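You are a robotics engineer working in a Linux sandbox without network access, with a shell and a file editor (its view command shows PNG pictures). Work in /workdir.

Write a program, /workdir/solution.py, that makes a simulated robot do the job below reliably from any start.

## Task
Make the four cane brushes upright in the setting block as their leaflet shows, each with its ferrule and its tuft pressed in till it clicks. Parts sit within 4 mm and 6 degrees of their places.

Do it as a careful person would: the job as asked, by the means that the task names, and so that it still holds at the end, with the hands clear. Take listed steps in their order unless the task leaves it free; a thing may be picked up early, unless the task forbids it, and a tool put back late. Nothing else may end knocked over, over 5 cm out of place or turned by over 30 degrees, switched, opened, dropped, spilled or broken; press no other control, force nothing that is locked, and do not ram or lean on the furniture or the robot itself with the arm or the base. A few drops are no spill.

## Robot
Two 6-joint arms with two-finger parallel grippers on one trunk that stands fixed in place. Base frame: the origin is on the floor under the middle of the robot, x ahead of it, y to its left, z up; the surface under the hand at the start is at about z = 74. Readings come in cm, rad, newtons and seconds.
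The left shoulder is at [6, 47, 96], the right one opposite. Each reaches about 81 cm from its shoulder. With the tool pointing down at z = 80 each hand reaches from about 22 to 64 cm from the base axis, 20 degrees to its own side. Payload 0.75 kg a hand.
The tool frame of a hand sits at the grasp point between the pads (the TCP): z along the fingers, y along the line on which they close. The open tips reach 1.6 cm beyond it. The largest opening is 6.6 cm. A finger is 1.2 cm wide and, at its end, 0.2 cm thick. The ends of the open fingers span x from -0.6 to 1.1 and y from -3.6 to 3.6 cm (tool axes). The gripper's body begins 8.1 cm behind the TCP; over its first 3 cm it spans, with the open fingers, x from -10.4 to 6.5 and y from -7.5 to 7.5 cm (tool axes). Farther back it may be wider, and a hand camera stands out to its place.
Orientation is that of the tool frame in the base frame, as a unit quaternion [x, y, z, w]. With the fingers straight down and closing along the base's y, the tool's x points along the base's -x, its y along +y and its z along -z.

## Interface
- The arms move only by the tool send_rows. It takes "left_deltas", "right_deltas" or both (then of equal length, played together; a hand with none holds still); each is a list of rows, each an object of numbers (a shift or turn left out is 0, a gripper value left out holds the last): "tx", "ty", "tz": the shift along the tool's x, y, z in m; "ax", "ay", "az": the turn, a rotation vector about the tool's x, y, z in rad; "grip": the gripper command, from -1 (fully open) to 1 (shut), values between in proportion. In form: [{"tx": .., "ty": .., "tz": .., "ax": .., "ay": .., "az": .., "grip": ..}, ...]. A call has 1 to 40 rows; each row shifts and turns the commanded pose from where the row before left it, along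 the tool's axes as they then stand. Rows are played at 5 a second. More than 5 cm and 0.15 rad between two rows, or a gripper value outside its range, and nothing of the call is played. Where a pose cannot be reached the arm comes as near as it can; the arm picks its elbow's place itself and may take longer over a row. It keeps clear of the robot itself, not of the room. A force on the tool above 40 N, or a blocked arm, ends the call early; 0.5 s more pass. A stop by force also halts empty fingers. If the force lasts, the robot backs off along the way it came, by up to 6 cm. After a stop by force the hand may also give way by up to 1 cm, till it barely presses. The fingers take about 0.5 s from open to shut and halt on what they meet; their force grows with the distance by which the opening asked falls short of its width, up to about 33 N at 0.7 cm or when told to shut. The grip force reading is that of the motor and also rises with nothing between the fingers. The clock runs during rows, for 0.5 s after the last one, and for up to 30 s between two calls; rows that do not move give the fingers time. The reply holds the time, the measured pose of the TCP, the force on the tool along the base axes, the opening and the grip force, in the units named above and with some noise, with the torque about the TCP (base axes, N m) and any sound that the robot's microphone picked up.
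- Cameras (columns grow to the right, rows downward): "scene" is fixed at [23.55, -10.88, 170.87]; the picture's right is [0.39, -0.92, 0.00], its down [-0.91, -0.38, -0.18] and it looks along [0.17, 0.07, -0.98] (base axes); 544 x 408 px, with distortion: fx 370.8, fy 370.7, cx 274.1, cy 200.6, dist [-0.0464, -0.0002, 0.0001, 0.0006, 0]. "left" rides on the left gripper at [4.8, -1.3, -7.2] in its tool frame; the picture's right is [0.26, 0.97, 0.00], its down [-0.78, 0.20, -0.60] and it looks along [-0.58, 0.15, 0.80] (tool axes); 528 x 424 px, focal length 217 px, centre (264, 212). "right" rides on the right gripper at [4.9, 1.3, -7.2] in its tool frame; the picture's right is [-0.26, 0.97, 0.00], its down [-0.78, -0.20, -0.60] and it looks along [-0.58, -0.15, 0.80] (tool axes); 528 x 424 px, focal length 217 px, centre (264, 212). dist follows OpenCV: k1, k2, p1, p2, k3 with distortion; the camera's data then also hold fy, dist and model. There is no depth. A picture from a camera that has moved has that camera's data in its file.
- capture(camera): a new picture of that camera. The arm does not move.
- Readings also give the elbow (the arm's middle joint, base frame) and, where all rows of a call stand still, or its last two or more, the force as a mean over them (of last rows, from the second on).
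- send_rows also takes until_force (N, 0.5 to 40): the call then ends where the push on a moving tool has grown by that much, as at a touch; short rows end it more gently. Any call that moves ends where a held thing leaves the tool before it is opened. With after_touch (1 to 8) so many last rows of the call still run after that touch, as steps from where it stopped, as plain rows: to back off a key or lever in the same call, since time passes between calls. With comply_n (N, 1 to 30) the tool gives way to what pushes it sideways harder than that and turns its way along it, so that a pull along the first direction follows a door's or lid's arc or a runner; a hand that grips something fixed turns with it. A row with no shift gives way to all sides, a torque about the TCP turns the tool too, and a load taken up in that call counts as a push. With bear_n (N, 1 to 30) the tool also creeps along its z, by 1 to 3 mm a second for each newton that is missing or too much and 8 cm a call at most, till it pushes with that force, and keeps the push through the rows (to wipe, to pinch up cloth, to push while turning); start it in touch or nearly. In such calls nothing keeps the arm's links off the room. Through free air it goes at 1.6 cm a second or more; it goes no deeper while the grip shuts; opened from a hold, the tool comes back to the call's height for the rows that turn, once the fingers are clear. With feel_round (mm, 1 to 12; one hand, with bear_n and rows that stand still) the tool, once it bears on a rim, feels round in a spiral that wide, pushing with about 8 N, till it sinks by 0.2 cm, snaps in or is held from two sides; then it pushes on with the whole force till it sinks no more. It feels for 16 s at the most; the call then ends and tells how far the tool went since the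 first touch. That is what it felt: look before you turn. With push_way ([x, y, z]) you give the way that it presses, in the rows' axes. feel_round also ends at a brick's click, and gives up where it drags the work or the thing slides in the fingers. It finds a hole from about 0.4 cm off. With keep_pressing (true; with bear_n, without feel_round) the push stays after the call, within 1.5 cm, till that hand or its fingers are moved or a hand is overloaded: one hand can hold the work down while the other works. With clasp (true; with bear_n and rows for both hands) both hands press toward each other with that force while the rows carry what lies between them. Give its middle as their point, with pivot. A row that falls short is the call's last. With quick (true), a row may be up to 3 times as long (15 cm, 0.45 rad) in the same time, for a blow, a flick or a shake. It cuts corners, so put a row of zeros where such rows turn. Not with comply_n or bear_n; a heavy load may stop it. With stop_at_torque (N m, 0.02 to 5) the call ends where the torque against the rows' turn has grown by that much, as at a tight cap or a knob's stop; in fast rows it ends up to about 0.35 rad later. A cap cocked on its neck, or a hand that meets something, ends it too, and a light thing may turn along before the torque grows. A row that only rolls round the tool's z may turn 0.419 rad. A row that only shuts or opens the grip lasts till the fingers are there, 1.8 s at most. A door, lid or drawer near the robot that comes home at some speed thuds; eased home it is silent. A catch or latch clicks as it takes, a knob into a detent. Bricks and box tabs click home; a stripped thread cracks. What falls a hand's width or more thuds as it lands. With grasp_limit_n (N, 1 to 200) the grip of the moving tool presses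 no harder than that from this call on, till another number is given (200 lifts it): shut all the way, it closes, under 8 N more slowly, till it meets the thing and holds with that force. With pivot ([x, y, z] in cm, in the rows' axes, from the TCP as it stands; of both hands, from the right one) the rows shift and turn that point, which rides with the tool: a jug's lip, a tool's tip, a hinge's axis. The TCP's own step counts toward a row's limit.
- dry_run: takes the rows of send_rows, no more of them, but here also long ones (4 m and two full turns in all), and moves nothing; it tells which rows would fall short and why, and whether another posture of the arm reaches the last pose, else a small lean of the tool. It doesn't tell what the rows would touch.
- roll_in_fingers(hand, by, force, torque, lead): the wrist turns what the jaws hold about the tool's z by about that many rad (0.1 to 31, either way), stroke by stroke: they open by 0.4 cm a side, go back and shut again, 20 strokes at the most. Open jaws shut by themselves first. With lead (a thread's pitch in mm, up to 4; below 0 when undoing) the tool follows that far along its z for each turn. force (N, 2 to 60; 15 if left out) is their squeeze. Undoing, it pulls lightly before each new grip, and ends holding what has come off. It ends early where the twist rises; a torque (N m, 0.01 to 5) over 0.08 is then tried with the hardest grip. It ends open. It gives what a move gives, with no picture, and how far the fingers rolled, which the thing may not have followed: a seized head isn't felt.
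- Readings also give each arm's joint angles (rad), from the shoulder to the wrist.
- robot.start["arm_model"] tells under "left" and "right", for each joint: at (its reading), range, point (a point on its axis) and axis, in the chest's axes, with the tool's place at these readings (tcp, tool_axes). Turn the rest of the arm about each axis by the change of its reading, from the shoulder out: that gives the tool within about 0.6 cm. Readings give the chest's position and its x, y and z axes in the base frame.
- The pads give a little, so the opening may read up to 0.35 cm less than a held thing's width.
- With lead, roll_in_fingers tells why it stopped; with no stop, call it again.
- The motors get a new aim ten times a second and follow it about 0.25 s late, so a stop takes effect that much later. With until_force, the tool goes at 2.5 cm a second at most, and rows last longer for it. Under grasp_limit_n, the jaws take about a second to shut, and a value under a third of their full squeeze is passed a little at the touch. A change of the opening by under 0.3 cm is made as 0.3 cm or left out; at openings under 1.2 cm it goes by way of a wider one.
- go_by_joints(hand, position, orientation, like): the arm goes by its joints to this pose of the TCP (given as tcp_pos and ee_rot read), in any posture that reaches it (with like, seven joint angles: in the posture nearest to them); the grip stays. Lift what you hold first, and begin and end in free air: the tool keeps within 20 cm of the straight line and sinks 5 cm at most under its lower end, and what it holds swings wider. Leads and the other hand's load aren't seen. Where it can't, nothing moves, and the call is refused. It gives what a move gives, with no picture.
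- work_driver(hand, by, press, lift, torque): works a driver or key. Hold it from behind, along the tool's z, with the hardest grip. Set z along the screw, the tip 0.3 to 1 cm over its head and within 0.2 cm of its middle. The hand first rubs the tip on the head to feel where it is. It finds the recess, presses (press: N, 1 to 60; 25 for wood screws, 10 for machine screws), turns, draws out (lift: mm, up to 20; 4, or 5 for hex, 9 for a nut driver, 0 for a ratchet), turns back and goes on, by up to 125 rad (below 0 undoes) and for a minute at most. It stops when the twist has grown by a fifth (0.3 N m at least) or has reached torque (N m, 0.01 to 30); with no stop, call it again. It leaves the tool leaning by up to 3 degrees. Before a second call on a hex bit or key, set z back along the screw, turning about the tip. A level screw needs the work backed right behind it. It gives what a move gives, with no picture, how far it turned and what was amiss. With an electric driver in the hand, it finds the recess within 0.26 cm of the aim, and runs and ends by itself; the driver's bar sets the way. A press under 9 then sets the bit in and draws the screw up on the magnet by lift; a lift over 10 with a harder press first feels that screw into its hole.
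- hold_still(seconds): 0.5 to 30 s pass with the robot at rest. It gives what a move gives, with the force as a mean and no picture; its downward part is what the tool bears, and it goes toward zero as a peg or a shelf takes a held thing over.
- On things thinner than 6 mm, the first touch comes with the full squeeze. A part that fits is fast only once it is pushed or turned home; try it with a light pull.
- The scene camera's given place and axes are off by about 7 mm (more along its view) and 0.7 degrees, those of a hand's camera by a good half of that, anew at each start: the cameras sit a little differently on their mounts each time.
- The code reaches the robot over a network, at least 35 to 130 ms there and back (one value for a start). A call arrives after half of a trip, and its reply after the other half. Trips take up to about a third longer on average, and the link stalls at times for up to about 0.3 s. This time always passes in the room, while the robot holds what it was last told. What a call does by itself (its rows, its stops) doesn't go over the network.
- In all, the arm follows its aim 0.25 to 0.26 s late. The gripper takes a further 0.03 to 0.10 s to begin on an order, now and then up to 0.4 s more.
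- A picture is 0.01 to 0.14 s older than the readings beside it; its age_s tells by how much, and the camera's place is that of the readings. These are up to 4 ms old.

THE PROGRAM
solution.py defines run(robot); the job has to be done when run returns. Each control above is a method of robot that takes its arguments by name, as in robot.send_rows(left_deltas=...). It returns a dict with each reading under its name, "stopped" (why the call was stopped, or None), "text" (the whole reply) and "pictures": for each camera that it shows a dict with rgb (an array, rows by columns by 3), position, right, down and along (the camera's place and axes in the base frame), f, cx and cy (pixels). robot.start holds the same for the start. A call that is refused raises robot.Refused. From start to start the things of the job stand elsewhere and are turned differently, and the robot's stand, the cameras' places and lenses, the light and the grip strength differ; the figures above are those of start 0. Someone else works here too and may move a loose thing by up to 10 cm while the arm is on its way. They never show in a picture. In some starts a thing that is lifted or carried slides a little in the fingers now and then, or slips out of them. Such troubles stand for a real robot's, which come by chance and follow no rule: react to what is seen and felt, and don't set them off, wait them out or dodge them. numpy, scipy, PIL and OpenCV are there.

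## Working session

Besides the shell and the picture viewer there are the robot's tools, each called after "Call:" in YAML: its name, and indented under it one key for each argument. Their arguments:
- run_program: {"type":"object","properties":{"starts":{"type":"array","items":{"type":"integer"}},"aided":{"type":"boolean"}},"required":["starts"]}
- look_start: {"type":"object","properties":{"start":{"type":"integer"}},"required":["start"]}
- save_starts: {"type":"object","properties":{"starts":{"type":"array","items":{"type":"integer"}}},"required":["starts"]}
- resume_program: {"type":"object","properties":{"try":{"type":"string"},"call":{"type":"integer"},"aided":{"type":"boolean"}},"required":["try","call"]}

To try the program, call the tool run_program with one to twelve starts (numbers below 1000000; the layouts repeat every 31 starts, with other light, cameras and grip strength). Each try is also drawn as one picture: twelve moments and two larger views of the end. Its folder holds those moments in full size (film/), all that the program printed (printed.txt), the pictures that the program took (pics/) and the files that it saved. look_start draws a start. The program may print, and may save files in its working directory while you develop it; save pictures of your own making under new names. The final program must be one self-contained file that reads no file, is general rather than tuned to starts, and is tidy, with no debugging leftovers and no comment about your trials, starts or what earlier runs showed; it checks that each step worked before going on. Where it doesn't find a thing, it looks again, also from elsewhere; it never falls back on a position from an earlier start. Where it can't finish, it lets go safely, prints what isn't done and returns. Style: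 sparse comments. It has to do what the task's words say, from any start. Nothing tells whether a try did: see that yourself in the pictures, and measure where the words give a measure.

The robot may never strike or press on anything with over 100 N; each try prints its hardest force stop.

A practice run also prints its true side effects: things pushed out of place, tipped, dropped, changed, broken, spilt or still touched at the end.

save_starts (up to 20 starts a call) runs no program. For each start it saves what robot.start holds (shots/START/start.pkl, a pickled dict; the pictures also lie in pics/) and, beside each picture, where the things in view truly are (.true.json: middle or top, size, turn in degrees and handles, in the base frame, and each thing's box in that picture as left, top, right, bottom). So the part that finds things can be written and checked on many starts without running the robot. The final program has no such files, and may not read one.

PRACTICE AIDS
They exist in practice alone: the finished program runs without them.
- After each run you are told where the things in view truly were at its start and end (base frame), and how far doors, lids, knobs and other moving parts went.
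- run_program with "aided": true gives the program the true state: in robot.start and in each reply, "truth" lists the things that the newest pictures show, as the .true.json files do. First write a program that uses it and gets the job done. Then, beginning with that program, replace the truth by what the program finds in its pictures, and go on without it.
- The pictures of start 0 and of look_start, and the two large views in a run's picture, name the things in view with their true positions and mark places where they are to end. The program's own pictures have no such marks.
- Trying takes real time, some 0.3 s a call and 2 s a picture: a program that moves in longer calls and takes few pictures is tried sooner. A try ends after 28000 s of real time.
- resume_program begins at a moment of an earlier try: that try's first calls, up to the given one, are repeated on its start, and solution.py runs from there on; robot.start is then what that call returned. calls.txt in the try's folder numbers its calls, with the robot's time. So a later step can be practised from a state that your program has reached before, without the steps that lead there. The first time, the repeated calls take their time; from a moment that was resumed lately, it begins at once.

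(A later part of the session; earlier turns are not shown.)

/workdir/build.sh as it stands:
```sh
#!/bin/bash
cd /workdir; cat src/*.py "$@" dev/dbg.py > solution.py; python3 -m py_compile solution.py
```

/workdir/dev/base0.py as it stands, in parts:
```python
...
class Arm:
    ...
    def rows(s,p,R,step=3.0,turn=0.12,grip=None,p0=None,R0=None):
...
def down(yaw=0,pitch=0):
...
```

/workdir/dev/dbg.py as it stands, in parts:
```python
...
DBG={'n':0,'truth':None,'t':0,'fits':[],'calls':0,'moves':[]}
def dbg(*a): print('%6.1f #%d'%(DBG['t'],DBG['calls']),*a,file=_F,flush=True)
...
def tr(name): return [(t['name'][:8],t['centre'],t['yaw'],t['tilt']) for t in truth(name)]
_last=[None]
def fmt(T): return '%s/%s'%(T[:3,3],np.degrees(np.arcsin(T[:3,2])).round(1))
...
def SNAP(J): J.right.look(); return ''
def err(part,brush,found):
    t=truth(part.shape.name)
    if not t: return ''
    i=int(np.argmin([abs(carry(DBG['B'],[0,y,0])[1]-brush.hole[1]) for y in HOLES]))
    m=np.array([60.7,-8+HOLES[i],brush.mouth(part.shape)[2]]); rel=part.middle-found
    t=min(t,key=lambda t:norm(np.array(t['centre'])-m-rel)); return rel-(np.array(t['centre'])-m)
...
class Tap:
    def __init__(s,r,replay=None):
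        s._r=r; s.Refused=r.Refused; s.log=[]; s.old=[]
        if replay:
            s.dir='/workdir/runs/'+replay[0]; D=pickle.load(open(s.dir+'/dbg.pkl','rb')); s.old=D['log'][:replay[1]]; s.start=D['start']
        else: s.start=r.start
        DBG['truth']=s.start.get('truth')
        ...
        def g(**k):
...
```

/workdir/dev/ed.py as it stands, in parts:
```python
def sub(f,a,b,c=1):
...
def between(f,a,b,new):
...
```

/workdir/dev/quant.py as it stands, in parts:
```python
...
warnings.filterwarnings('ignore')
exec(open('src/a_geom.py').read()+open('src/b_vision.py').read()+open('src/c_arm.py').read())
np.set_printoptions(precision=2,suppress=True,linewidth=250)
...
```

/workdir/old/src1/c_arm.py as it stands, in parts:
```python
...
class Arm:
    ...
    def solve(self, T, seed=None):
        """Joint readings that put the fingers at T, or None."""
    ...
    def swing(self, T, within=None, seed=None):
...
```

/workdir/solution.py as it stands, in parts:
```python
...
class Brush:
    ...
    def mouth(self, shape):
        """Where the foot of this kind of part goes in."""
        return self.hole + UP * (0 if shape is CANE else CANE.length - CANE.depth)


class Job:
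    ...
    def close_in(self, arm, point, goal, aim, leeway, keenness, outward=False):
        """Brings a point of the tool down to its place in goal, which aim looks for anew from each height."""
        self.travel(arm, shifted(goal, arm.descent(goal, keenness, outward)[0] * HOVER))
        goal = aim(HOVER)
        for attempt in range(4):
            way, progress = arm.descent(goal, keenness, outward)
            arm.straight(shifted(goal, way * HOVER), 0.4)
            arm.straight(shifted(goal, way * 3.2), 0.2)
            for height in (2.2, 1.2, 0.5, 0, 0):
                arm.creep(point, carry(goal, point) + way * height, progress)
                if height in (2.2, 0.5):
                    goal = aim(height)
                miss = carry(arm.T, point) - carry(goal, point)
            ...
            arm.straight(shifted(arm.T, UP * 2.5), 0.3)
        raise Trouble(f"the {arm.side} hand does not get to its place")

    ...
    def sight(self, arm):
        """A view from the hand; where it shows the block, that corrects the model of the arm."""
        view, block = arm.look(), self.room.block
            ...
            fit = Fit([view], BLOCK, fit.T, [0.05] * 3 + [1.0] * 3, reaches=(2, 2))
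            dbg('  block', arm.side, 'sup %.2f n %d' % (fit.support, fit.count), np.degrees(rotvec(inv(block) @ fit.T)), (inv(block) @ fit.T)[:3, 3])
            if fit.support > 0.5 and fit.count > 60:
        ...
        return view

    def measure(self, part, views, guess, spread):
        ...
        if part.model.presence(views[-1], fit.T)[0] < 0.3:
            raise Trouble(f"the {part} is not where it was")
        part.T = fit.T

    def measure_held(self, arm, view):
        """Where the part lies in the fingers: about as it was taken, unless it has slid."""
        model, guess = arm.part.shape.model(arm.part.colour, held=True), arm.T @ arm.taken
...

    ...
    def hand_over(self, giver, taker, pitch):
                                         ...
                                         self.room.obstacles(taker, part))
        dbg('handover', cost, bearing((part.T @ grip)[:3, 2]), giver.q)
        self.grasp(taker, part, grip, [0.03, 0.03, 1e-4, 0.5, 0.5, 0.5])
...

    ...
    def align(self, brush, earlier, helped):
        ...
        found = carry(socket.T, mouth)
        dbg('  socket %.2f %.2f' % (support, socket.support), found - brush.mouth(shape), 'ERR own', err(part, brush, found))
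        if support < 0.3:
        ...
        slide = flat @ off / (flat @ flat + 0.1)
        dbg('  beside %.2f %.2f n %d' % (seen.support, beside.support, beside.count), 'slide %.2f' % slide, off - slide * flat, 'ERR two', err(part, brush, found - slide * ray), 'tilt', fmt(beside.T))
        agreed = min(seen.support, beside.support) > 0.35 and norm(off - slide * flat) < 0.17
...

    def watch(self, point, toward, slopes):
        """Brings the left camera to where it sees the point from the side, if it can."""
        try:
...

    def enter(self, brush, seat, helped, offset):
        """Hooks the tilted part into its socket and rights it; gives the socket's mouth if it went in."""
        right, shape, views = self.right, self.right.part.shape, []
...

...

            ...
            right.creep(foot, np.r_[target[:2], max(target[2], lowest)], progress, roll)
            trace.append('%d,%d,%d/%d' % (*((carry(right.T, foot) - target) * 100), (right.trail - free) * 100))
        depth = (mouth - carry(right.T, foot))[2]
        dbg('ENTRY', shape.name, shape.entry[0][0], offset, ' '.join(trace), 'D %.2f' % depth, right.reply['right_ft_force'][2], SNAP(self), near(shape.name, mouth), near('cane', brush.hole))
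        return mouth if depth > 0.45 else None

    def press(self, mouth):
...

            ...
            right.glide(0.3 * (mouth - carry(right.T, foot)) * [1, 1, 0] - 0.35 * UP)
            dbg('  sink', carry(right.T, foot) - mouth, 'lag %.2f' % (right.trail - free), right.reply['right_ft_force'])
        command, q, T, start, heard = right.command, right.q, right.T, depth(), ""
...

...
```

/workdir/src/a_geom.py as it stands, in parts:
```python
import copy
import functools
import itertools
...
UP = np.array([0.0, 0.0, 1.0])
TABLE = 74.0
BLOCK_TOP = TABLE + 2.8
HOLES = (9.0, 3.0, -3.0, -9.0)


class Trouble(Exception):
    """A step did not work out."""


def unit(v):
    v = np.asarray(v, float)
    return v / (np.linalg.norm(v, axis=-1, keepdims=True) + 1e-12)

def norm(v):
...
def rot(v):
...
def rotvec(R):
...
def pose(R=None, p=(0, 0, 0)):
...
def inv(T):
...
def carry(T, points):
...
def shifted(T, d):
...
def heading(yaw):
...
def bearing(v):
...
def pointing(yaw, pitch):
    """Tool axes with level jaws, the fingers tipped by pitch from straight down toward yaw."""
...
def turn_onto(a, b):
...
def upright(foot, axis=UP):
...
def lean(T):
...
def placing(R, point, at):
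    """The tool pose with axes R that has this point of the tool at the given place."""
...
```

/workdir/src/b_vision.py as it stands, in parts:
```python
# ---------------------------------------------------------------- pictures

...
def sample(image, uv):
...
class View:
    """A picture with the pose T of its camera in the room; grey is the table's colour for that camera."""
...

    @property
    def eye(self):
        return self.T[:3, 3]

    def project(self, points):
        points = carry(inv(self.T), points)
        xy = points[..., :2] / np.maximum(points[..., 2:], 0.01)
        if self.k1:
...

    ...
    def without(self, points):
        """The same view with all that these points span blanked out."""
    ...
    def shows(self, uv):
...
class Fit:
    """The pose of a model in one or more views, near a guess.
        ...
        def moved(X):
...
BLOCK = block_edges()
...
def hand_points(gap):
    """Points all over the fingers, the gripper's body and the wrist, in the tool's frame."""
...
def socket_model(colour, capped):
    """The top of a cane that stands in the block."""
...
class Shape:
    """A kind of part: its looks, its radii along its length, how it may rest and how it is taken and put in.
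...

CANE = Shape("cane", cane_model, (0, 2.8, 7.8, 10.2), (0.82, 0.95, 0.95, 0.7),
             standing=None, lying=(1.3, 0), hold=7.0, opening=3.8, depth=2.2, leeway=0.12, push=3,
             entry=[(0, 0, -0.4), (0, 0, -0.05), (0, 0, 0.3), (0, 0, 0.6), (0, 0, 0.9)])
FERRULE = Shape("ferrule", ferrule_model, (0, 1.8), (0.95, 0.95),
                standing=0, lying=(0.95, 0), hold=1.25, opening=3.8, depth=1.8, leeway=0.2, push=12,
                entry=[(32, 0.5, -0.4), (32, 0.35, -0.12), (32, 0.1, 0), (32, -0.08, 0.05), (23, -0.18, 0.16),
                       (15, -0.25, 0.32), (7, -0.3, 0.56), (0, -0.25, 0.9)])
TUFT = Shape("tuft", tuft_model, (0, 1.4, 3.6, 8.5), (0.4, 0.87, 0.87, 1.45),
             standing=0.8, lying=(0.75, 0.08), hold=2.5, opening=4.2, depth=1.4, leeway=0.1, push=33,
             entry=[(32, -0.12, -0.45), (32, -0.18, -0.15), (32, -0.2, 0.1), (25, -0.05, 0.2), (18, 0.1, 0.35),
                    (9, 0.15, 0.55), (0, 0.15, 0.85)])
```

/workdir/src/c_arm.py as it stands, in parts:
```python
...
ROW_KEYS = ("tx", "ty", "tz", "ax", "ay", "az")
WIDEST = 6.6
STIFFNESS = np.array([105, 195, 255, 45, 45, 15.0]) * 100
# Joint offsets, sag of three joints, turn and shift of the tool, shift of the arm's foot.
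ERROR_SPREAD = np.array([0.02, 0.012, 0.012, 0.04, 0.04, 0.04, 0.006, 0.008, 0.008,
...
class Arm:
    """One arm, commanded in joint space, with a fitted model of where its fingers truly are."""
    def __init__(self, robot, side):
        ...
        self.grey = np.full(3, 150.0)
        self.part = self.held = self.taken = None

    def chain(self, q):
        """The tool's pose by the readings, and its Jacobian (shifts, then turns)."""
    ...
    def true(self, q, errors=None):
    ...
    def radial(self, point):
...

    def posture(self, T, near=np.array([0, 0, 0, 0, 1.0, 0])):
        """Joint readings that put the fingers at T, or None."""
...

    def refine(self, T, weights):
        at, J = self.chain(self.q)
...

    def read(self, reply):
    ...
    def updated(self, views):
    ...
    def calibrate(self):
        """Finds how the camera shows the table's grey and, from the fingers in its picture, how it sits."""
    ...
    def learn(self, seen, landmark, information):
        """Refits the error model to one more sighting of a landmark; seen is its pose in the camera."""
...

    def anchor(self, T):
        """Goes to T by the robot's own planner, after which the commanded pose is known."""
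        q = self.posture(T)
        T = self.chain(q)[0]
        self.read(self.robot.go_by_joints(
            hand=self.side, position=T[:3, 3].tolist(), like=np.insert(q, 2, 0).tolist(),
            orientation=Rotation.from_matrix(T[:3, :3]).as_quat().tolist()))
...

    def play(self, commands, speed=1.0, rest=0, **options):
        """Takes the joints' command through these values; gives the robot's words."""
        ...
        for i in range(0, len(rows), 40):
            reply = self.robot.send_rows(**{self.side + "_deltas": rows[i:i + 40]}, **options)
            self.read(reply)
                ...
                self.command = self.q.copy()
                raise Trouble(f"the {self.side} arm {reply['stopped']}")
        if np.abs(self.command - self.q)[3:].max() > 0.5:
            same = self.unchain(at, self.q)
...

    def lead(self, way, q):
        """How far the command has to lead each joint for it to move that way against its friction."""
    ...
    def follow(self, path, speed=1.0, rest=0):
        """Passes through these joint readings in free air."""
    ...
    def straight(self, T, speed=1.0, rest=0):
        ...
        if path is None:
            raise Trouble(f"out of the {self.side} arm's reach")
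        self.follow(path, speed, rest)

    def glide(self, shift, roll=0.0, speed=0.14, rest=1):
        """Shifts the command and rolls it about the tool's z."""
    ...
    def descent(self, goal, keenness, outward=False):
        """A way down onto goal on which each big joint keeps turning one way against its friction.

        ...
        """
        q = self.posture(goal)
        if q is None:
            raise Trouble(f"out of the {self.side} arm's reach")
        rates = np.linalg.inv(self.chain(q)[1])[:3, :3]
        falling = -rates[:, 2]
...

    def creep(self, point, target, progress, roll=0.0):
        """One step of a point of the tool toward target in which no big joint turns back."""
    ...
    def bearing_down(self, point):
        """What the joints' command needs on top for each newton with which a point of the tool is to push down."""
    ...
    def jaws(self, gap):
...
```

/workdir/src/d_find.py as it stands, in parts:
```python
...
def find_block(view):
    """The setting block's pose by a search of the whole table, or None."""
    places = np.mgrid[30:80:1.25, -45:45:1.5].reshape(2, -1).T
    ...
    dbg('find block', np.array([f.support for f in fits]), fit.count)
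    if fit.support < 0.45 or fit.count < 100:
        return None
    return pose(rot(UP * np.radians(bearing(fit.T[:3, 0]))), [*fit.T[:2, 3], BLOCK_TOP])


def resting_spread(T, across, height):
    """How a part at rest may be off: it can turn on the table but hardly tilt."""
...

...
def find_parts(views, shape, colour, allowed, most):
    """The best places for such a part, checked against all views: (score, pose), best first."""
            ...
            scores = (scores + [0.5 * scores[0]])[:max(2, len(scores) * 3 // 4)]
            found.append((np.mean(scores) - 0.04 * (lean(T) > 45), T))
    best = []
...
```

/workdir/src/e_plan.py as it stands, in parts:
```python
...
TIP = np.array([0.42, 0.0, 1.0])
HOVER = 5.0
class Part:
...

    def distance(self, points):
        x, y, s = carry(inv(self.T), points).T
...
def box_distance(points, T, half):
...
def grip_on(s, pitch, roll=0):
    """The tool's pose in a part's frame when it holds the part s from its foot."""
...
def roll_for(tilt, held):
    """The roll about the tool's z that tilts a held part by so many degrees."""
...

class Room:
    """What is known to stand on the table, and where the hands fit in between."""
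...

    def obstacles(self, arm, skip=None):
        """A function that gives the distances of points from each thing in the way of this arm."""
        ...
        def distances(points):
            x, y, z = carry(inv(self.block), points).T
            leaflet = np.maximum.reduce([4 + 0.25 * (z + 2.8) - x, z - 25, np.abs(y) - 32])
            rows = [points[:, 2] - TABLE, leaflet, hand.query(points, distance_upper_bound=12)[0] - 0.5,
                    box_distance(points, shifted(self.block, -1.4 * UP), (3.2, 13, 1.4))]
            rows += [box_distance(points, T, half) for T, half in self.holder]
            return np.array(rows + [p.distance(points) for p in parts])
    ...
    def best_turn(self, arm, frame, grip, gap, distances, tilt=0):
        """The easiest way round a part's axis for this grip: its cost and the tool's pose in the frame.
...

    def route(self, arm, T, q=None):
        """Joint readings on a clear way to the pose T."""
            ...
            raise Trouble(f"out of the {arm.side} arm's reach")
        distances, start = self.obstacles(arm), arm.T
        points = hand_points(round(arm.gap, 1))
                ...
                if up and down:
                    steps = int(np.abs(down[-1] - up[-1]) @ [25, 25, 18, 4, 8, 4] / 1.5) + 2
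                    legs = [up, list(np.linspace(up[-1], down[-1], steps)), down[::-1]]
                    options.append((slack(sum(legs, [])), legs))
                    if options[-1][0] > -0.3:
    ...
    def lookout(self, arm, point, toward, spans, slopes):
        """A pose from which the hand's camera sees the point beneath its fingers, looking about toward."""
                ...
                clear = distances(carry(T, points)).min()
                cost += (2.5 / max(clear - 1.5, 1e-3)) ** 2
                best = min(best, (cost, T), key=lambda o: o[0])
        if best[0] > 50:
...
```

```bash
cd /workdir; cp -r src old/src_028; python3 - <<'E'
exec(open('dev/ed.py').read())
f='src/a_geom.py'
sub(f,'import copy\n','import contextlib\nimport copy\n')
sub(f,'HOLES = (9.0, 3.0, -3.0, -9.0)\n','HOLES = (9.0, 3.0, -3.0, -9.0)\nTUFT_FOR = {"red": "flax", "blue": "iris", "black": "pine", "white": "coconut"}\n')

f='src/b_vision.py'
between(f,'CANE = Shape(',None,'''CANE = Shape("cane", cane_model, (0, 2.8, 7.8, 10.2), (0.82, 0.95, 0.95, 0.7),
             standing=None, lying=(1.3, 0), hold=7.0, opening=3.8, depth=2.2, leeway=0.12, push=3,
             entry=[(0, 0, -0.4), (0, 0, -0.05), (0, 0, 0.3), (0, 0, 0.6), (0, 0, 0.9)])
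FERRULE = Shape("ferrule", ferrule_model, (0, 1.8), (0.95, 0.95),
                standing=0, lying=(0.95, 0), hold=1.25, opening=3.8, depth=1.8, leeway=0.2, push=12,
                entry=[(32, 0.5, -0.4), (32, 0.35, -0.12), (32, 0.1, 0), (32, -0.08, 0.05), (23, -0.18, 0.16),
                       (15, -0.25, 0.32), (7, -0.3, 0.56), (0, -0.25, 0.9)])
TUFT = Shape("tuft", tuft_model, (0, 1.4, 3.6, 8.5), (0.4, 0.87, 0.87, 1.45),
             standing=0.8, lying=(0.75, 0.08), hold=2.5, opening=4.2, depth=1.4, leeway=0.14, push=33,
             entry=[(20, -0.12, -0.45), (20, -0.15, -0.15), (20, -0.15, 0.1), (16, 0, 0.25), (9, 0.1, 0.5), (0, 0.1, 0.85)])
SHAPES = (CANE, FERRULE, TUFT)

''')

f='src/c_arm.py'
sub(f,'WIDEST = 6.6\n','WIDEST = 6.6\nAT_EASE = np.array([0, 0, 0, 0, 1.0, 0])\n')
sub(f,'near=np.array([0, 0, 0, 0, 1.0, 0])','near=AT_EASE')
between(f,'    def anchor(self, T):','    def play(','''    def call(self, control, **arguments):
        try:
            self.read(control(**arguments))
        except self.robot.Refused as refusal:
            self.astray = True
            raise Trouble(f"the {self.side} arm refused: {refusal}") from None
        if self.reply["stopped"]:
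            self.command = self.q.copy()
            raise Trouble(f"the {self.side} arm {self.reply['stopped']}")

    def anchor(self, T):
        """Goes to T by the robot's own planner, after which the commanded pose is known."""
        q = self.posture(T)
        if q is None:
            raise Trouble(f"out of the {self.side} arm's reach")
        T = self.chain(q)[0]
        self.call(self.robot.go_by_joints, hand=self.side, position=T[:3, 3].tolist(), like=np.insert(q, 2, 0).tolist(),
                  orientation=Rotation.from_matrix(T[:3, :3]).as_quat().tolist())
        self.command, self.astray = q, False

''')
between(f,'            reply = self.robot.send_rows(','        if np.abs(self.command - self.q)[3:]','''            self.call(self.robot.send_rows, **{self.side + "_deltas": rows[i:i + 40]})
            heard += self.reply["text"]
            if "out of reach" in heard:
                self.command, self.astray = self.q.copy(), True
                raise Trouble(f"the {self.side} arm fell short")
''')
sub(f,'def play(self, commands, speed=1.0, rest=0, **options):','def play(self, commands, speed=1.0, rest=0):')
sub(f,'        self.part = self.held = self.taken = None\n','        self.part = self.held = self.taken = None\n        self.astray = True\n')
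sub(f,'''        q = self.posture(goal)
        if q is None:
            raise Trouble(f"out of the {self.side} arm's reach")
        rates''','''        q = self.reaching(goal)
        rates''')
sub(f,'''        q = self.posture(T)
        if q is None:
            raise Trouble(f"out of the {self.side} arm's reach")
        T = self.chain(q)[0]''','''        q = self.reaching(T)
        T = self.chain(q)[0]''')
sub(f,'    def refine(self, T, weights):','''    def reaching(self, T):
        """The posture for T whose wrist is neither far from the present one nor wound up."""
        for near in ((self.q + AT_EASE) / 2, AT_EASE):
            q = self.posture(T, near)
            if q is not None:
                return q
        raise Trouble(f"out of the {self.side} arm's reach")

    def refine(self, T, weights):''')

f='src/e_plan.py'
sub(f,'leaflet = np.maximum.reduce([4 + 0.25 * (z + 2.8) - x, z - 25, np.abs(y) - 32])','leaflet = np.maximum.reduce([4 + 0.25 * (z + 2.8) - x, z - 25, y - 34, -19 - y])')
between(f,'    def route(self','        distances, start =','''    def route(self, arm, T):
        """Joint readings on a clear way to the pose T, in three legs."""
        q = arm.reaching(T)
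''')
sub(f,'''                    steps = int(np.abs(down[-1] - up[-1]) @ [25, 25, 18, 4, 8, 4] / 1.5) + 2
                    legs = [up, list(np.linspace(up[-1], down[-1], steps)), down[::-1]]
''','''                    legs = [up, swing(up[-1], down[-1]), down[::-1]]
''')
sub(f,'class Room:','''def swing(a, b):
    """Joint readings from a to b; the forearm does not roll while the wrist is nearly straight."""
    path = np.linspace(a, b, int(np.abs(b - a) @ [25, 25, 18, 4, 8, 4] / 1.5) + 2)
    progress = np.cumsum(np.r_[0, 0.02 + (np.abs(path[1:, 4]) > 0.3)])
    path[:, 3::2] = a[3::2] + np.outer(progress / progress[-1], b[3::2] - a[3::2])
    return list(path)


class Room:''')
sub(f,'''                cost += (2.5 / max(clear - 1.5, 1e-3)) ** 2
''','''                hidden = distances(point - np.outer(np.arange(3.5, span), ray)).min() < 0.8
                cost += (2.5 / max(clear - 1.5, 1e-3)) ** 2 + 5 * hidden
''')
sub(f,'''    def distance(self, points):''','''    @property
    def poses(self):
        """A ferrule is the same from either end."""
        flipped = self.T @ pose(rot([np.pi, 0, 0]), UP * self.shape.length)
        return [self.T, flipped] if self.shape is FERRULE and lean(self.T) > 45 else [self.T]

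    def distance(self, points):''')
sub(f,'''    def obstacles(self, arm, skip=None):''','''    def on_table(self, points):
        """Whether loose parts may lie at these places."""
        x, y, z = carry(inv(self.block), points).T
        return (x > -35) & (x < np.where(y < -15, 17, 8)) & (np.abs(y) < 44) & ((np.abs(x) > 3.6) | (np.abs(y) > 13.4))

    def note_holder(self):
        """The holder lies under the tufts that stand."""
        feet = np.array([p.T[:3, 3] for p in self.parts if p.shape is TUFT and not p.fixed and lean(p.T) < 45])
        for foot in feet:
            along = rot(UP * np.radians(bearing(np.linalg.svd(feet - feet.mean(0))[2][0])))
            if all(norm(T[:2, 3] - foot[:2]) > 1.5 for T in self.holder):
                self.holder.append(pose(along, [*foot[:2], TABLE + 1.1]))

    def obstacles(self, arm, skip=None):''')
sub(f,'rows += [box_distance(points, T, half) for T, half in self.holder]','rows.append(np.min([rows[0] + 9] + [box_distance(points, T, (2.8, 2.2, 1.1)) for T in self.holder], 0))')

f='src/d_find.py'
sub(f,'- 0.04 * (lean(T) > 45)','- 0.06 * (lean(T) > 45 and shape is not CANE)')
sub(f,'def resting_spread(','''def read_marks(views, block):
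    """The colours of the marks at the holes."""
    spots = carry(block, [[(-2.2, y + aside, 0) for aside in (-0.6, 0, 0.6)] for y in HOLES])
    tones = [np.where(v.shows(v.project(spots))[..., None], sample(v.tones, v.project(spots)), np.nan) for v in views]
    tones = np.concatenate(tones, 1)
    if np.isnan(tones).all(1).any():
        raise Trouble("the marks on the block are not all in sight")
    brightness, redness, yellowness = np.nanmedian(tones, 1).T
    red, blue = np.argmax(redness), np.argmin(yellowness)
    rest = [i for i in np.argsort(brightness) if i not in (red, blue)]
    return dict(zip((red, blue, rest[0], rest[-1]), ("red", "blue", "black", "white")))


def resting_spread(''')
sub(f,'''    """The setting block's pose by a search of the whole table, or None."""''','''    """The setting block by a search of the whole table: how many of its edge points show, and its pose."""''')
sub(f,'''    if fit.support < 0.45 or fit.count < 100:
        return None
    return pose(''','''    return fit.count * (fit.support > 0.45), pose(''')
E
cat > src/f_job.py <<'E'
# ---------------------------------------------------------------- the job

# Where the hands look from: place in the block's frame, yaw and pitch. The second list reaches farther out.
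LOOKS = {"right": ([((-8, -6, 17), 35, 30), ((-18, 0, 20), 15, 5), ((-8, -18, 19), 70, 10),
                    ((-13, -8, 20), -60, 10), ((-22, -20, 23), 0, 5)],
                   [((-8, -28, 21), -5, 15), ((-22, -26, 22), -60, 0), ((-28, -8, 22), 60, -15), ((-28, -14, 22), -30, -20)]),
         "left": ([((-8, 8, 15), -45, 35), ((-12, 22, 17), -70, 0), ((-18, 20, 21), -15, 0)],
                  [((-7, 27, 19), 0, 10), ((-20, 30, 22), 40, 0), ((-28, 16, 22), -50, -15)])}
# Where to try a socket again, in leeways ahead and to the left.
RETRIES = [(0, 0), (0, 0), (-1, 0), (0, -1), (1, 0), (0, 1), (0, 0), (-2, 0), (2, 0), (0, -2), (0, 2)]


class Brush:
    def __init__(self, colour, hole):
        self.colour, self.hole, self.missing = colour, hole, list(SHAPES)

    def colour_of(self, shape):
        return {CANE: self.colour, FERRULE: "", TUFT: TUFT_FOR[self.colour]}[shape]

    def mouth(self, shape):
        """Where the foot of this kind of part goes in."""
        return self.hole + UP * (0 if shape is CANE else CANE.length - CANE.depth)

    def seat(self, shape):
        return upright(self.mouth(shape) - UP * shape.depth)


class Job:
    def __init__(self, robot):
        self.robot = robot
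        self.left, self.right = self.arms = Arm(robot, "left"), Arm(robot, "right")
        self.room = Room(self.arms)
        self.brushes = []

    # ---- moving

    def other(self, arm):
        return self.left if arm is self.right else self.right

    def travel(self, arm, T):
        for leg in self.room.route(arm, T):
            if norm(leg[-1] - leg[0]) > 0.01:
                arm.follow(leg[1:][::-2][::-1], 0.7 if arm.part else 1.0)
        arm.play([], rest=1)

    def park(self, arm):
        place = arm.pivots[0] * [0, 0.7, 0] + [36, 0, TABLE + 25]
        if norm(arm.T[:3, 3] - place) > 5:
            self.travel(arm, pose(pointing(arm.radial(place), 20), place))

    def close_in(self, arm, point, goal, aim, leeway, keenness, outward=False):
        """Brings a point of the tool down to its place in goal, which aim looks for anew from each height."""
        self.travel(arm, shifted(goal, arm.descent(goal, keenness, outward)[0] * HOVER))
        goal = aim(HOVER)
        for attempt in range(5):
            way, progress = arm.descent(goal, keenness, outward)
            if not attempt:
                arm.straight(shifted(goal, way * HOVER), 0.4)
            arm.straight(shifted(goal, way * 3.2), 0.2)
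            for height in (2.2, 1.2, 0.5, 0, 0):
                arm.creep(point, carry(goal, point) + way * height, progress)
                if height in (2.2, 0.5):
                    goal = aim(height)
                miss = carry(arm.T, point) - carry(goal, point)
                dbg('  cone', height, 'miss', miss - way * height, 'rot', (rotvec(arm.T @ inv(goal)) * 57.3).round(1), ((arm.command - arm.q) * 1000).round(), way if height > 2 else '')
                if not height and norm(miss * [1, 1, 0.4]) < leeway * (1 + 0.3 * attempt):
                    if norm(rotvec(inv(goal) @ arm.T)) < 0.06:
                        return progress
            arm.straight(shifted(goal, way * HOVER), 0.3)
        raise Trouble(f"the {arm.side} hand does not get to its place")

    # ---- seeing

    def sight(self, arm):
        """A view from the hand; where it shows the block, that corrects the model of the arm."""
        view, block = arm.look(), self.room.block
        doubt = max(4 / (1 + len(arm.sightings)), 1)
        if unit(view.eye - block[:3, 3])[2] > 0.22 and view.shows(view.project(carry(block, BLOCK.points))).sum() > 80:
            fit = Fit([view], BLOCK, block, doubt * np.repeat([0.012, 0.25], 3), about=view.T, search=2 + doubt)
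            fit = Fit([view], BLOCK, fit.T, [0.05] * 3 + [1.0] * 3, reaches=(2, 2))
            dbg('  block', arm.side, 'sup %.2f n %d' % (fit.support, fit.count), np.degrees(rotvec(inv(block) @ fit.T)), (inv(block) @ fit.T)[:3, 3])
            if fit.support > 0.5 and fit.count > 60:
                arm.learn(inv(view.T) @ fit.T, block, fit.information)
                view.T = arm.T @ arm.mount
        return view

    def view_from_both_sides(self, arm, point, toward, slopes):
        views = []
        self.park(self.other(arm))
        for turn in (-30, 30):
            with contextlib.suppress(NoWay):
                self.travel(arm, self.room.lookout(arm, point, toward + turn, (16, 20, 25), slopes))
                views.append(self.sight(arm))
        return arm.updated(views)

    def get_bearings(self):
        """Finds the block from above, then the parts and the marks from the hands."""
        found = [find_block(View(self.robot.start["pictures"]["scene"]))]
        for x, y, z in ((35, 35, 100), (28, 48, 104), (42, 55, 104)):
            for arm, side in zip(self.arms, (1, -1)):
                arm.anchor(pose(pointing(-20 * side, 0), [x, y * side, z]))
            found.append(find_block(View(self.robot.capture(camera="scene")["pictures"]["scene"])))
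            count, block = max(found, key=lambda f: f[0])
            if count > 100:
                break
        else:
            raise Trouble("the setting block is not to be seen")
        self.room.block = block
        for arm in self.arms:
            arm.jaws(WIDEST)
            if not arm.calibrate():
                self.park(arm)
                arm.calibrate()
            dbg('mount', (inv(arm.given_mount) @ arm.mount)[:3, 3], arm.grey)
        marks = read_marks(self.survey(), block)
        dbg('marks', marks)
        if len(marks) < len(HOLES):
            raise Trouble("the marks on the block cannot be told apart")
        self.brushes = [Brush(marks[i], carry(block, [0, y, 0])) for i, y in enumerate(HOLES)]

    def survey(self, wide=False):
        """Looks over the table with both hands and notes every loose part."""
        room, seen = self.room, []
        for arm in (self.right, self.left):
            self.park(self.other(arm))
            arm.jaws(WIDEST)
            near, far, views = *LOOKS[arm.side], []
            for place, yaw, pitch in near + far * wide:
                with contextlib.suppress(NoWay):
                    self.travel(arm, room.block @ pose(pointing(yaw, pitch), place))
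                    views.append(self.sight(arm))
            seen += arm.updated(views)
        views = seen
        room.parts = [p for p in room.parts if p.fixed]
        for shape, colours in ((CANE, TUFT_FOR), (TUFT, TUFT_FOR.values()), (FERRULE, [""] * 4)):
            for part in room.parts:
                views = [view.without(carry(part.T, part.shape.skin)) for view in views]
            for colour in dict.fromkeys(colours):
                wanted = list(colours).count(colour) - sum(p.shape is shape and p.colour == colour for p in room.parts)
                found = find_parts(views, shape, colour, room.on_table, wanted)[:wanted] if wanted else []
                room.parts += [Part(shape, colour, T) for score, T in found if score > 0.4]
                dbg('  found', shape.name, colour, [(round(float(s), 2), fmt(T), near(shape.name, carry(T, UP * shape.length / 2))) for s, T in found])
        room.note_holder()
        return seen

    def examine(self, part):
        """Looks at a loose part closely, and round about if it has gone; tells whether it was found."""
        room, shape, middle = self.room, part.shape, part.middle
        arm = self.left if carry(inv(room.block), middle)[1] > (9 if shape is CANE else 15) else self.right
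        views = self.view_from_both_sides(arm, middle, arm.radial(middle), (50, 65, 35))

        def allowed(places):
            apart = [p.distance(places) > 0.3 for p in room.parts if p is not part]
            return np.all([room.on_table(places), np.linalg.norm(places - middle, axis=1) < 14, *apart], 0)
        found = [(score + 0.1 * (norm(T[:3, 3] - part.T[:3, 3]) < 1.5), T)
                 for score, T in find_parts(views, shape, part.colour, allowed, 2)]
        score, T = max(found, key=lambda f: f[0], default=(0, None))
        dbg('  examined', part, np.array([f[0] for f in found]), fmt(part.T), T is not None and fmt(T), near(shape.name, middle))
        if score > 0.5:
            part.T = T
            room.note_holder()
        return score > 0.5

    def locate(self, shape, colour):
        for attempt in range(3):
            if attempt:
                self.survey(wide=attempt > 1)
            known = [p for p in self.room.parts if p.shape is shape and p.colour == colour and not p.fixed]
            part = min(known, key=lambda p: p.middle[0], default=None)
            if part and self.examine(part):
                return part
        raise Trouble(f"no {Part(shape, colour, None)} is to be found")

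    def measure_held(self, arm, view):
        """Where the part lies in the fingers: about as it was taken, unless it has slid."""
        if arm.gap < 0.9:
            raise Trouble(f"the {arm.part} is no longer in the fingers")
        model, guess = arm.part.shape.model(arm.part.colour, held=True), arm.T @ arm.taken
        about = arm.T @ pose(None, TIP)
        fits = [Fit([view], model, guess, [0.01, tilt, 0.01, shift, 0.05, shift], about=about, search=search)
                for tilt, shift, search in ((0.015, 0.15, None), (0.02, 0.25, 4), (0.15, 0.55, 4))]
        best = int(np.argmax([fit.support - margin for fit, margin in zip(fits, (0, 0.05, 0.15))]))
        arm.part.T = fits[best].T
        arm.held = inv(arm.T) @ arm.part.T
        dbg('  held', arm.part, best, np.array([f.support for f in fits]), np.array(model.presence(view, arm.part.T)), arm.held[:3, 3], fmt(arm.part.T), near(arm.part.shape.name, arm.part.middle))
        if best:
            arm.taken = arm.held

    def inspect(self, brush, shape):
        """The pose of the part that stands on this brush's socket, or None."""
        seat, model = brush.seat(shape), shape.model(brush.colour_of(shape))
        views = self.view_from_both_sides(self.right, carry(seat, UP * shape.hold), 10, (35, 50))
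        if not views:
            return None
        fit = Fit(views, model, seat, [0.012, 0.012, 1e-4, 0.08, 0.08, 0.6], about=pose(None, brush.hole), search=4)
        presence = np.mean([model.presence(view, fit.T)[0] for view in views])
        dbg('INSPECT', shape.name, '%.2f sup %.2f' % (presence, fit.support), fit.T[:3, 3] - seat[:3, 3], '%.1f' % lean(fit.T), near(shape.name, seat[:3, 3]))
        return fit.T if presence > 0.25 else None

    # ---- taking and leaving

    def grasp(self, arm, part, grip, spread):
        guess, views, shape = part.T, [], part.shape

        def aim(height):
            views.append(self.sight(arm))
            fit = Fit(arm.updated(views[-3:]), part.model, guess, spread,
                      about=pose(None, carry(guess, UP * shape.hold)), search=4)
            dbg('  part', part, 'sup %.2f n %d' % (fit.support, fit.count), np.array(part.model.presence(views[-1], fit.T)), fit.x.round(1), fmt(fit.T), near(part.shape.name, part.middle))
            if part.model.presence(views[-1], fit.T)[0] < (0.25 if height == HOVER else 0.08):
                raise Trouble(f"the {part} is not where it was")
            part.T = fit.T
            return shifted(part.T @ grip, 0.05 * UP)
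        arm.jaws(shape.opening)
        self.close_in(arm, TIP, part.T @ grip, aim, 0.3, 0.5)
        held = inv(arm.T) @ part.T
        arm.jaws(0)
        s = carry(inv(held), TIP)[2]
        dbg('gap', arm.gap, s)
        if not 1.2 < arm.gap < 2.15:
            arm.jaws(shape.opening)
            raise Trouble(f"the fingers have missed the {part}")
        held[1, 3] -= carry(held, UP * s)[1]
        arm.part, arm.held, arm.taken = part, held, held

    def pick(self, arm, part, grip):
        self.park(self.other(arm))
        self.grasp(arm, part, grip, [0.01, 0.01, 0.04 if lean(part.T) > 45 else 1e-4, 0.4, 0.4, 0.15])
        arm.straight(shifted(arm.T, UP * 4.5), 0.25, rest=1)
        self.measure_held(arm, arm.look())

    def let_go(self, arm):
        arm.part.T = arm.T @ arm.held
        arm.part = arm.held = None
        arm.jaws(arm.gap + 1.5)

    def set_down(self, arm):
        """Lays the held part on a free spot that both hands reach."""
        room, part = self.room, arm.part
        shape, around = part.shape, room.obstacles(arm)
        spots = carry(room.block, [(x, y, 0) for x in range(-24, -9, 2) for y in range(2, 14, 2)])
        spots = spots * [1, 1, 0] + UP * (TABLE + 1)
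        spot = spots[np.argmax(around(spots)[1:].min(0))] - UP
        stances = [(0, upright(spot + 0.1 * UP))] * (shape is FERRULE)
        for yaw, rise in itertools.product(range(0, 360, 30), (0, 0.3, 0.7)):
            foot = spot + UP * 1.1 - heading(yaw) * shape.length / 2
            stances.append((3 + 8 * rise, upright(foot, heading(yaw) + UP * (rise + shape.lying[1]))))
        options = [(extra, T, *room.best_turn(arm, T, inv(arm.held), 3.2, around)) for extra, T in stances]
        _, T, _, grip = min(options, key=lambda o: o[0] + o[2])
        if grip is None:
            raise NoWay(f"no place to put the {part} down")
        self.park(self.other(arm))
        self.close_in(arm, TIP, T @ grip, lambda height: T @ grip, 0.5, 0.5)
        self.let_go(arm)
        arm.straight(shifted(arm.T, UP * 5), 0.3)

    def insertion_costs(self, brush, shape):
        """For each pitch of the right hand's grip, how hard it makes putting the part in."""
        around = self.room.obstacles(self.right)
        costs = {pitch: self.room.best_turn(self.right, brush.seat(shape), grip_on(shape.hold, pitch), 2.8, around,
                                            shape.entry[0][0])[0] for pitch in range(25, 91, 5)}
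        return {pitch: cost for pitch, cost in costs.items() if np.isfinite(cost)}

    def take(self, arm, part, s, costs):
        """Picks the part up s from its foot with the easiest of these pitches, if there is room for any."""
        around, best = self.room.obstacles(arm, part), (np.inf, None, None)
        for T, (pitch, extra) in itertools.product(part.poses, costs.items()):
            cost, grip = self.room.best_turn(arm, T, grip_on(s, pitch), part.shape.opening, around)
            best = min(best, (cost + extra, T, grip), key=lambda option: option[0])
        dbg('take', arm.side, part, '%.1f' % best[0], best[2] is not None and (round(180 - lean(best[2])), round(bearing((best[1] @ best[2])[:3, 2])), arm.posture(best[1] @ best[2])))
        if best[2] is not None:
            part.T = best[1]
            self.pick(arm, part, best[2])
        return best[2] is not None

    def hand_over(self, pitch):
        left, right, room, part = self.left, self.right, self.room, self.left.part
        place = upright(carry(room.block, [-17, 10, 7]))
        grips = [pose(rot(UP * np.radians(turn))) @ inv(left.held) for turn in range(0, 360, 8)]
        self.park(right)
        self.travel(left, place @ max(grips, key=lambda g: g[:3, 2] @ heading(left.radial(place[:3, 3]) - 10)))
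        self.measure_held(left, left.look())
        cost, grip = room.best_turn(right, part.T, grip_on(CANE.hold, pitch), CANE.opening, room.obstacles(right, part))
        dbg('handover', cost, pitch)
        if grip is None:
            raise NoWay(f"no room to hand the {part} over")
        self.grasp(right, part, grip, [0.03, 0.03, 1e-4, 0.5, 0.5, 0.5])
        self.let_go(left)
        left.straight(left.T @ pose(None, [0, 0, -6]), 0.5)
        self.measure_held(right, right.look())

    def fetch(self, brush, shape):
        """Gets the part into the right hand: directly, by way of the left hand or by way of a better spot."""
        costs = self.insertion_costs(brush, shape)
        if not costs:
            raise NoWay(f"no room to put the {shape.name} in")
        while not self.right.part:
            part = self.left.part or self.locate(shape, brush.colour_of(shape))
            if shape is CANE and (self.left.part or self.take(self.left, part, 3.7, {75: 0, 90: 0, 105: 0})):
                self.hand_over(min(costs, key=costs.get))
            elif self.left.part or not self.take(self.right, part, shape.hold, costs):
                anyhow = dict.fromkeys(range(0, 181, 15), 0)
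                for arm in self.arms:
                    if arm.part or self.take(arm, part, shape.hold, anyhow):
                        self.set_down(arm)
                        raise Trouble(f"the {part} had to be moved first")
                raise NoWay(f"no hand gets at the {part}")

    # ---- putting in

    def align(self, brush, earlier, ranges, helped):
        """Measures the held part and its socket; gives where the socket's mouth is, or None if it is hidden."""
        right, part = self.right, self.right.part
        shape, about = part.shape, pose(None, brush.mouth(part.shape))
        if shape is CANE:
            model, guess, sway = BLOCK, self.room.block, [0.004] * 3
        else:
            model, guess, sway = socket_model(brush.colour, shape is TUFT), brush.seat(CANE), [0.015, 0.015, 1e-4]
        mouth = carry(inv(guess), brush.mouth(shape))
        own = self.sight(right)
        self.measure_held(right, own)
        earlier.append(own.without(carry(part.T, shape.skin)))
        socket = Fit(right.updated(earlier[-3:]), model, guess, sway + [0.3, 0.3, 0.1], about=about, search=4)
        if socket.support < 0.3:
            return None
        socket = Fit(earlier[-1:], model, socket.T, [0.002] * 3 + [0.06, 0.06, 0.02], about=about, reaches=(2, 2))
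        found, ray = carry(socket.T, mouth), part.T[:3, 3] - own.eye
        dbg('  socket %.2f' % socket.support, found - brush.mouth(shape), 'ERR own', err(part, brush, found))
        if helped:
            other = self.sight(self.left)
            seen = Fit([other], model, socket.T, sway + [0.4] * 3, about=about, search=4)
            other.T = shifted(other.T, found - carry(seen.T, mouth))
            fingers = hand_points(round(right.gap, 1))
            nearer = (fingers[:, 2] > -8) & (fingers[:, 1] * carry(inv(right.T), other.eye)[1] > 0)
            beside = Fit([other.without(carry(right.T, fingers[nearer]))], shape.model(part.colour, held=True), part.T,
                         [0.02, 0.02, 1e-4, 0.2, 0.2, 0.2], search=4)
            look = unit(found - other.eye)
            flat, off = (v - look * (v @ look) for v in (unit(ray), beside.T[:3, 3] - part.T[:3, 3]))
            slide = flat @ off / (flat @ flat + 0.1)
            dbg('  beside %.2f %.2f n %d' % (seen.support, beside.support, beside.count), 'slide %.2f range %.2f' % (slide, norm(ray) + slide), off - slide * flat, 'ERR two', err(part, brush, found - slide * unit(ray)), 'tilt', fmt(beside.T))
            if min(seen.support, beside.support) > 0.35 and norm(off - slide * flat) < 0.25:
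                ranges.append(norm(ray) + slide)
        if ranges:
            right.held = inv(right.T) @ shifted(part.T, unit(ray) * (np.mean(ranges[-3:]) - norm(ray)))
        return found

    def watch(self, point, toward, slopes):
        """Brings the left camera to where it sees the point from the side, if it can."""
        with contextlib.suppress(NoWay):
            self.left.jaws(0)
            self.travel(self.left, self.room.lookout(self.left, point, toward, (15, 18, 22, 26, 31), slopes))
            return True
        return False

    def enter(self, brush, seat, helped, offset):
        """Hooks the tilted part into its socket and rights it; gives the socket's mouth if it went in."""
        right, shape, views, ranges = self.right, self.right.part.shape, [], []
        mouth, hooked = brush.mouth(shape), shape.entry[0][0] > 0

        def waypoint(tilt, aside, depth):
            level = turn_onto((seat @ right.held)[:3, 2], UP) @ seat[:3, :3]
            low = unit(level @ rot(UP * roll_for(max(tilt, 1), right.held)) @ right.held[:3, 2] * [1, 1, 0])
            return placing(level @ rot(UP * roll_for(tilt, right.held)), right.held[:3, 3],
                           mouth + offset + low * aside - UP * depth)

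        def aim(height):
            found = self.align(brush, views, ranges, helped and height < HOVER)
            if found is not None:
                mouth[:] = found
            elif height < 1:
                raise Trouble(f"the socket for the {right.part} is not to be seen")
            foot[:] = right.held[:3, 3]
            return shifted(waypoint(*shape.entry[0]), short)
        foot = right.held[:3, 3].copy()
        short = 0.2 * right.descent(seat, 1, hooked)[0] * [1, 1, 0]
        progress = self.close_in(right, foot, waypoint(*shape.entry[0]), aim, shape.leeway, 1, hooked)
        free = right.trail
        TRACE.clear()
        for before, step in zip(shape.entry, shape.entry[1:]):
            roll, target = roll_for(step[0], right.held) - roll_for(before[0], right.held), carry(waypoint(*step), foot)
            lowest = carry(right.T @ pose(rot(UP * roll)), foot)[2] - 0.55 + right.trail - free
            if hooked:
                right.creep(foot, np.r_[target[:2], max(target[2], lowest)], progress, roll)
            else:
                right.glide(UP * (before[2] - step[2]))
            TRACE.append('%d,%d,%d/%d' % (*((carry(right.T, foot) - target) * 100), (right.trail - free) * 100))
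        if (mouth - carry(right.T, foot))[2] < 0.45:
            right.play([right.command + 6 * right.bearing_down(foot)], 0.2, rest=2)
            TRACE.append('P %s' % (carry(right.T, foot) - mouth))
        depth = (mouth - carry(right.T, foot))[2]
        dbg('ENTRY', shape.name, shape.entry[0][0], offset, ' '.join(TRACE), 'D %.2f' % depth, right.reply['right_ft_force'][2], SNAP(self), near(shape.name, mouth), near('cane', brush.hole))
        return mouth if depth > 0.45 else None

    def press(self, mouth):
        """Sinks the entered part and pushes it home; tells whether it clicked."""
        right, shape = self.right, self.right.part.shape
        foot, free = right.held[:3, 3], right.chain(right.q)[0][2, 3] - right.chain(right.q + right.lead(np.ones(6), right.q))[0][2, 3]

        def depth():
            return (mouth - carry(right.T, foot))[2]
        heard = ""
        for _ in range(12):
            if depth() > shape.depth + 0.3 or right.trail - free > 0.5:
                break
            heard += right.glide(0.3 * (mouth - carry(right.T, foot)) * [1, 1, 0] - 0.35 * UP)
            dbg('  sink', carry(right.T, foot) - mouth, 'lag %.2f' % (right.trail - free), right.reply['right_ft_force'])
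        command, q, T, start = right.command, right.q, right.T, depth()
        for force in range(3, shape.push + 1, 3):
            if "snap" in heard or depth() > shape.depth + 0.7 or right.reply["right_ft_force"][2] > 32:
                break
            sunk = np.linalg.solve(right.true(q)[1], np.r_[UP * (start - min(depth(), shape.depth)), 0, 0, 0])
            heard += right.play([command + sunk + force * right.bearing_down(foot)], 0.3, rest=2)
            dbg('  press', force, carry(right.T, foot) - mouth, right.reply['right_ft_force'], (rotvec(right.T @ inv(T)) * 57.3).round(1))
        dbg('PRESSED', 'snap' in heard, '%.2f' % depth(), SNAP(self), near(shape.name, mouth), near('cane', mouth))
        right.play([right.q + right.lead(np.zeros(6), right.q)], 0.3, rest=1)
        return "snap" in heard

    def push_home(self, mouth):
        """Presses the entered part in and lets go of it, come what may."""
        right, clicked = self.right, False
        with contextlib.suppress(Trouble):
            clicked = self.press(mouth)
        self.let_go(right)
        right.straight(shifted(right.T, -3 * heading(bearing(right.T[:3, 2])) + UP * 1.5), 0.3)
        return clicked

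    def insert(self, brush):
        right, room, part = self.right, self.room, self.right.part
        shape, mouth = part.shape, brush.mouth(part.shape)
        cost, grip = room.best_turn(right, brush.seat(shape), inv(right.held), 2.8, room.obstacles(right), shape.entry[0][0])
        if grip is not None:
            seat = upright(mouth) @ grip
            dbg('place', cost, bearing(seat[:3, 2]), right.reaching(seat))
            self.travel(right, shifted(seat, right.descent(seat, 1, True)[0] * HOVER))
            yaw = bearing(seat[:3, 2])
            helped = self.watch(mouth + UP, yaw - 90, (30, 40, 50) if shape is CANE else (16, 24, 32))
            for ahead, aside in RETRIES:
                found = self.enter(brush, seat, helped, (heading(yaw) * ahead + heading(yaw + 90) * aside) * 0.13)
                if found is not None:
                    return self.push_home(found)
                right.straight(shifted(right.T, UP * 3), 0.2)
        self.set_down(right)
        raise Trouble(f"the {part} does not go in as it was held")

    def press_again(self, brush, part):
        """Takes a part that stands too high on its socket, and pushes it home."""
        right, shape = self.right, part.shape
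        costs = self.insertion_costs(brush, shape)
        _, grip = self.room.best_turn(right, part.T, grip_on(shape.hold, min(costs, key=costs.get, default=55)),
                                      shape.opening, self.room.obstacles(right, part))
        if grip is None:
            raise NoWay(f"no room to press the {part}")
        self.grasp(right, part, grip, [0.01, 0.01, 1e-4, 0.2, 0.2, 0.2])
        return self.push_home(np.r_[part.T[:2, 3], brush.mouth(shape)[2]])

    # ---- the whole

    def recover(self):
        """After a trouble: forgets what is no longer held and lifts the hands clear."""
        for arm in self.arms:
            with contextlib.suppress(Trouble):
                arm.play([], rest=2)
                if arm.part and (arm.gap < 0.9 or (arm is self.left and self.right.part)):
                    self.let_go(arm)
        for arm in self.arms[::-1]:
            with contextlib.suppress(Trouble):
                if arm.T[2, 3] < TABLE + 20:
                    arm.straight(shifted(arm.T, 4 * UP - 1.5 * heading(bearing(arm.T[:3, 2]))), 0.3, rest=1)
                if arm.astray:
                    arm.anchor(arm.T)

    def fit_part(self, brush, shape):
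        """Puts one part into its place, with as many goes as it takes within reason."""
        room, seat, part, clicked, at_socket = self.room, brush.seat(shape), None, False, False
        for attempt in range(8):
            try:
                if self.right.part or not at_socket:
                    self.fetch(brush, shape)
                    part, at_socket = self.right.part, True
                    clicked = self.insert(brush)
                for again in range(4):
                    T = self.inspect(brush, shape)
                    if T is None:
                        at_socket = False
                        raise Trouble(f"the {part} is not on its socket")
                    part.T = T
                    if T[2, 3] < seat[2, 3] + 0.3 and (clicked or shape is not TUFT or again == 3):
                        part.T, part.fixed = seat, True
                        brush.missing.remove(shape)
                        return
                    clicked = self.press_again(brush, part) or clicked
            except Trouble as trouble:
                print(f"{brush.colour} brush: {trouble}")
                dbg('TROUBLE', trouble)
                self.recover()

    def stand_clear(self):
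        self.recover()
        for arm in self.arms[::-1]:
            with contextlib.suppress(Trouble):
                if arm.part:
                    self.set_down(arm)
                self.park(arm)

    def work(self):
        self.get_bearings()
        for shape in SHAPES:
            for brush in self.brushes:
                if brush.missing[0] is shape:
                    dbg('=====', shape.name, brush.colour)
                    self.fit_part(brush, shape)
                    if shape in brush.missing:
                        self.stand_clear()


def run(robot):
    job = Job(robot)
    try:
        job.work()
    except Trouble as trouble:
        print(f"Nothing is done: {trouble}.")
        return
    job.stand_clear()
    for brush in job.brushes:
        if brush.missing:
            print(f"Not done: the {brush.colour} brush lacks its {', '.join(shape.name for shape in brush.missing)}.")
    if not any(brush.missing for brush in job.brushes):
        print("All four brushes are made.")
E
python3 - <<'E'
import os; os.chdir('/workdir')
exec(open('dev/ed.py').read())
sub('src/a_geom.py','''    """A step did not work out."""
''','''    """A step did not work out."""


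class NoWay(Trouble):
    """A move cannot be planned; nothing has moved."""
''')
sub('src/c_arm.py','raise Trouble(f"out of the','raise NoWay(f"out of the',0)
sub('src/e_plan.py','raise Trouble(','raise NoWay(',0)
sub('dev/dbg.py',"_last=[None]","TRACE=[]")
sub('dev/dbg.py',"i=int(np.argmin([abs(carry(DBG['B'],[0,y,0])[1]-brush.hole[1]) for y in HOLES]))","i=list(TUFT_FOR).index(brush.colour)")
E
cat > dev/x1.py <<'E'
VARIANTS=[[(0, 0, -0.4), (0, 0, -0.05), (0, 0, 0.3), (0, 0, 0.6), (0, 0, 0.9)],
 [(20, -0.12, -0.45), (20, -0.15, -0.15), (20, -0.15, 0.1), (16, 0, 0.25), (9, 0.1, 0.5), (0, 0.1, 0.85)],
 [(32, -0.12, -0.45), (32, -0.18, -0.15), (32, -0.2, 0.1), (25, -0.05, 0.2), (18, 0.1, 0.35), (9, 0.15, 0.55), (0, 0.15, 0.85)]]
def work(self):
    self.get_bearings(); st=self.robot.start; k=int(st['left_joint angles'][3]*1000+st['pictures']['scene']['f']*10); b=self.brushes[k%4]
    enter=Job.enter; n=[k//4]; count=[0]
    def enter2(self,brush,seat,helped,offset):
        if self.right.part.shape is not TUFT: return enter(self,brush,seat,helped,offset)
        while count[0]<6:
            count[0]+=1; n[0]+=1; TUFT.entry=VARIANTS[n[0]%3]
            found=enter(self,brush,seat,helped,offset)
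            if found is not None and count[0]==6: return found
            self.right.straight(shifted(self.right.T, UP * 3), 0.2)
        TUFT.entry=VARIANTS[1]
        return enter(self,brush,seat,helped,offset)
    Job.enter=enter2; TUFT.entry=VARIANTS[2]
    for shape in SHAPES:
        dbg('=====',shape.name,b.colour); self.fit_part(b,shape)
        if shape in b.missing: break
    self.brushes=[b]
Job.work=work
E
./build.sh dev/x1.py; python3 -m pyflakes solution.py 2>/dev/null | head; cat dev/offline.py
```

```text
"""python3 dev/offline.py RUN [N] [file]: replays a run's replies through solution.py"""
import sys,os,time
run=sys.argv[1]; n=int(sys.argv[2]) if len(sys.argv)>2 else 10**6
src=open(sys.argv[3] if len(sys.argv)>3 else '/workdir/solution.py').read()
os.makedirs('/workdir/runs/off',exist_ok=True); os.chdir('/workdir/runs/off')
G={'__name__':'sol'}; exec(compile(src,'solution.py','exec'),G); G['REPLAY']=(run,n)
class R:
    class Refused(Exception): pass
    def __getattr__(s,n): raise G['EndOfLog']()
t=time.time()
try: G['run'](R())
except G['EndOfLog']: print('end of log')
print('cpu',time.time()-t)
```

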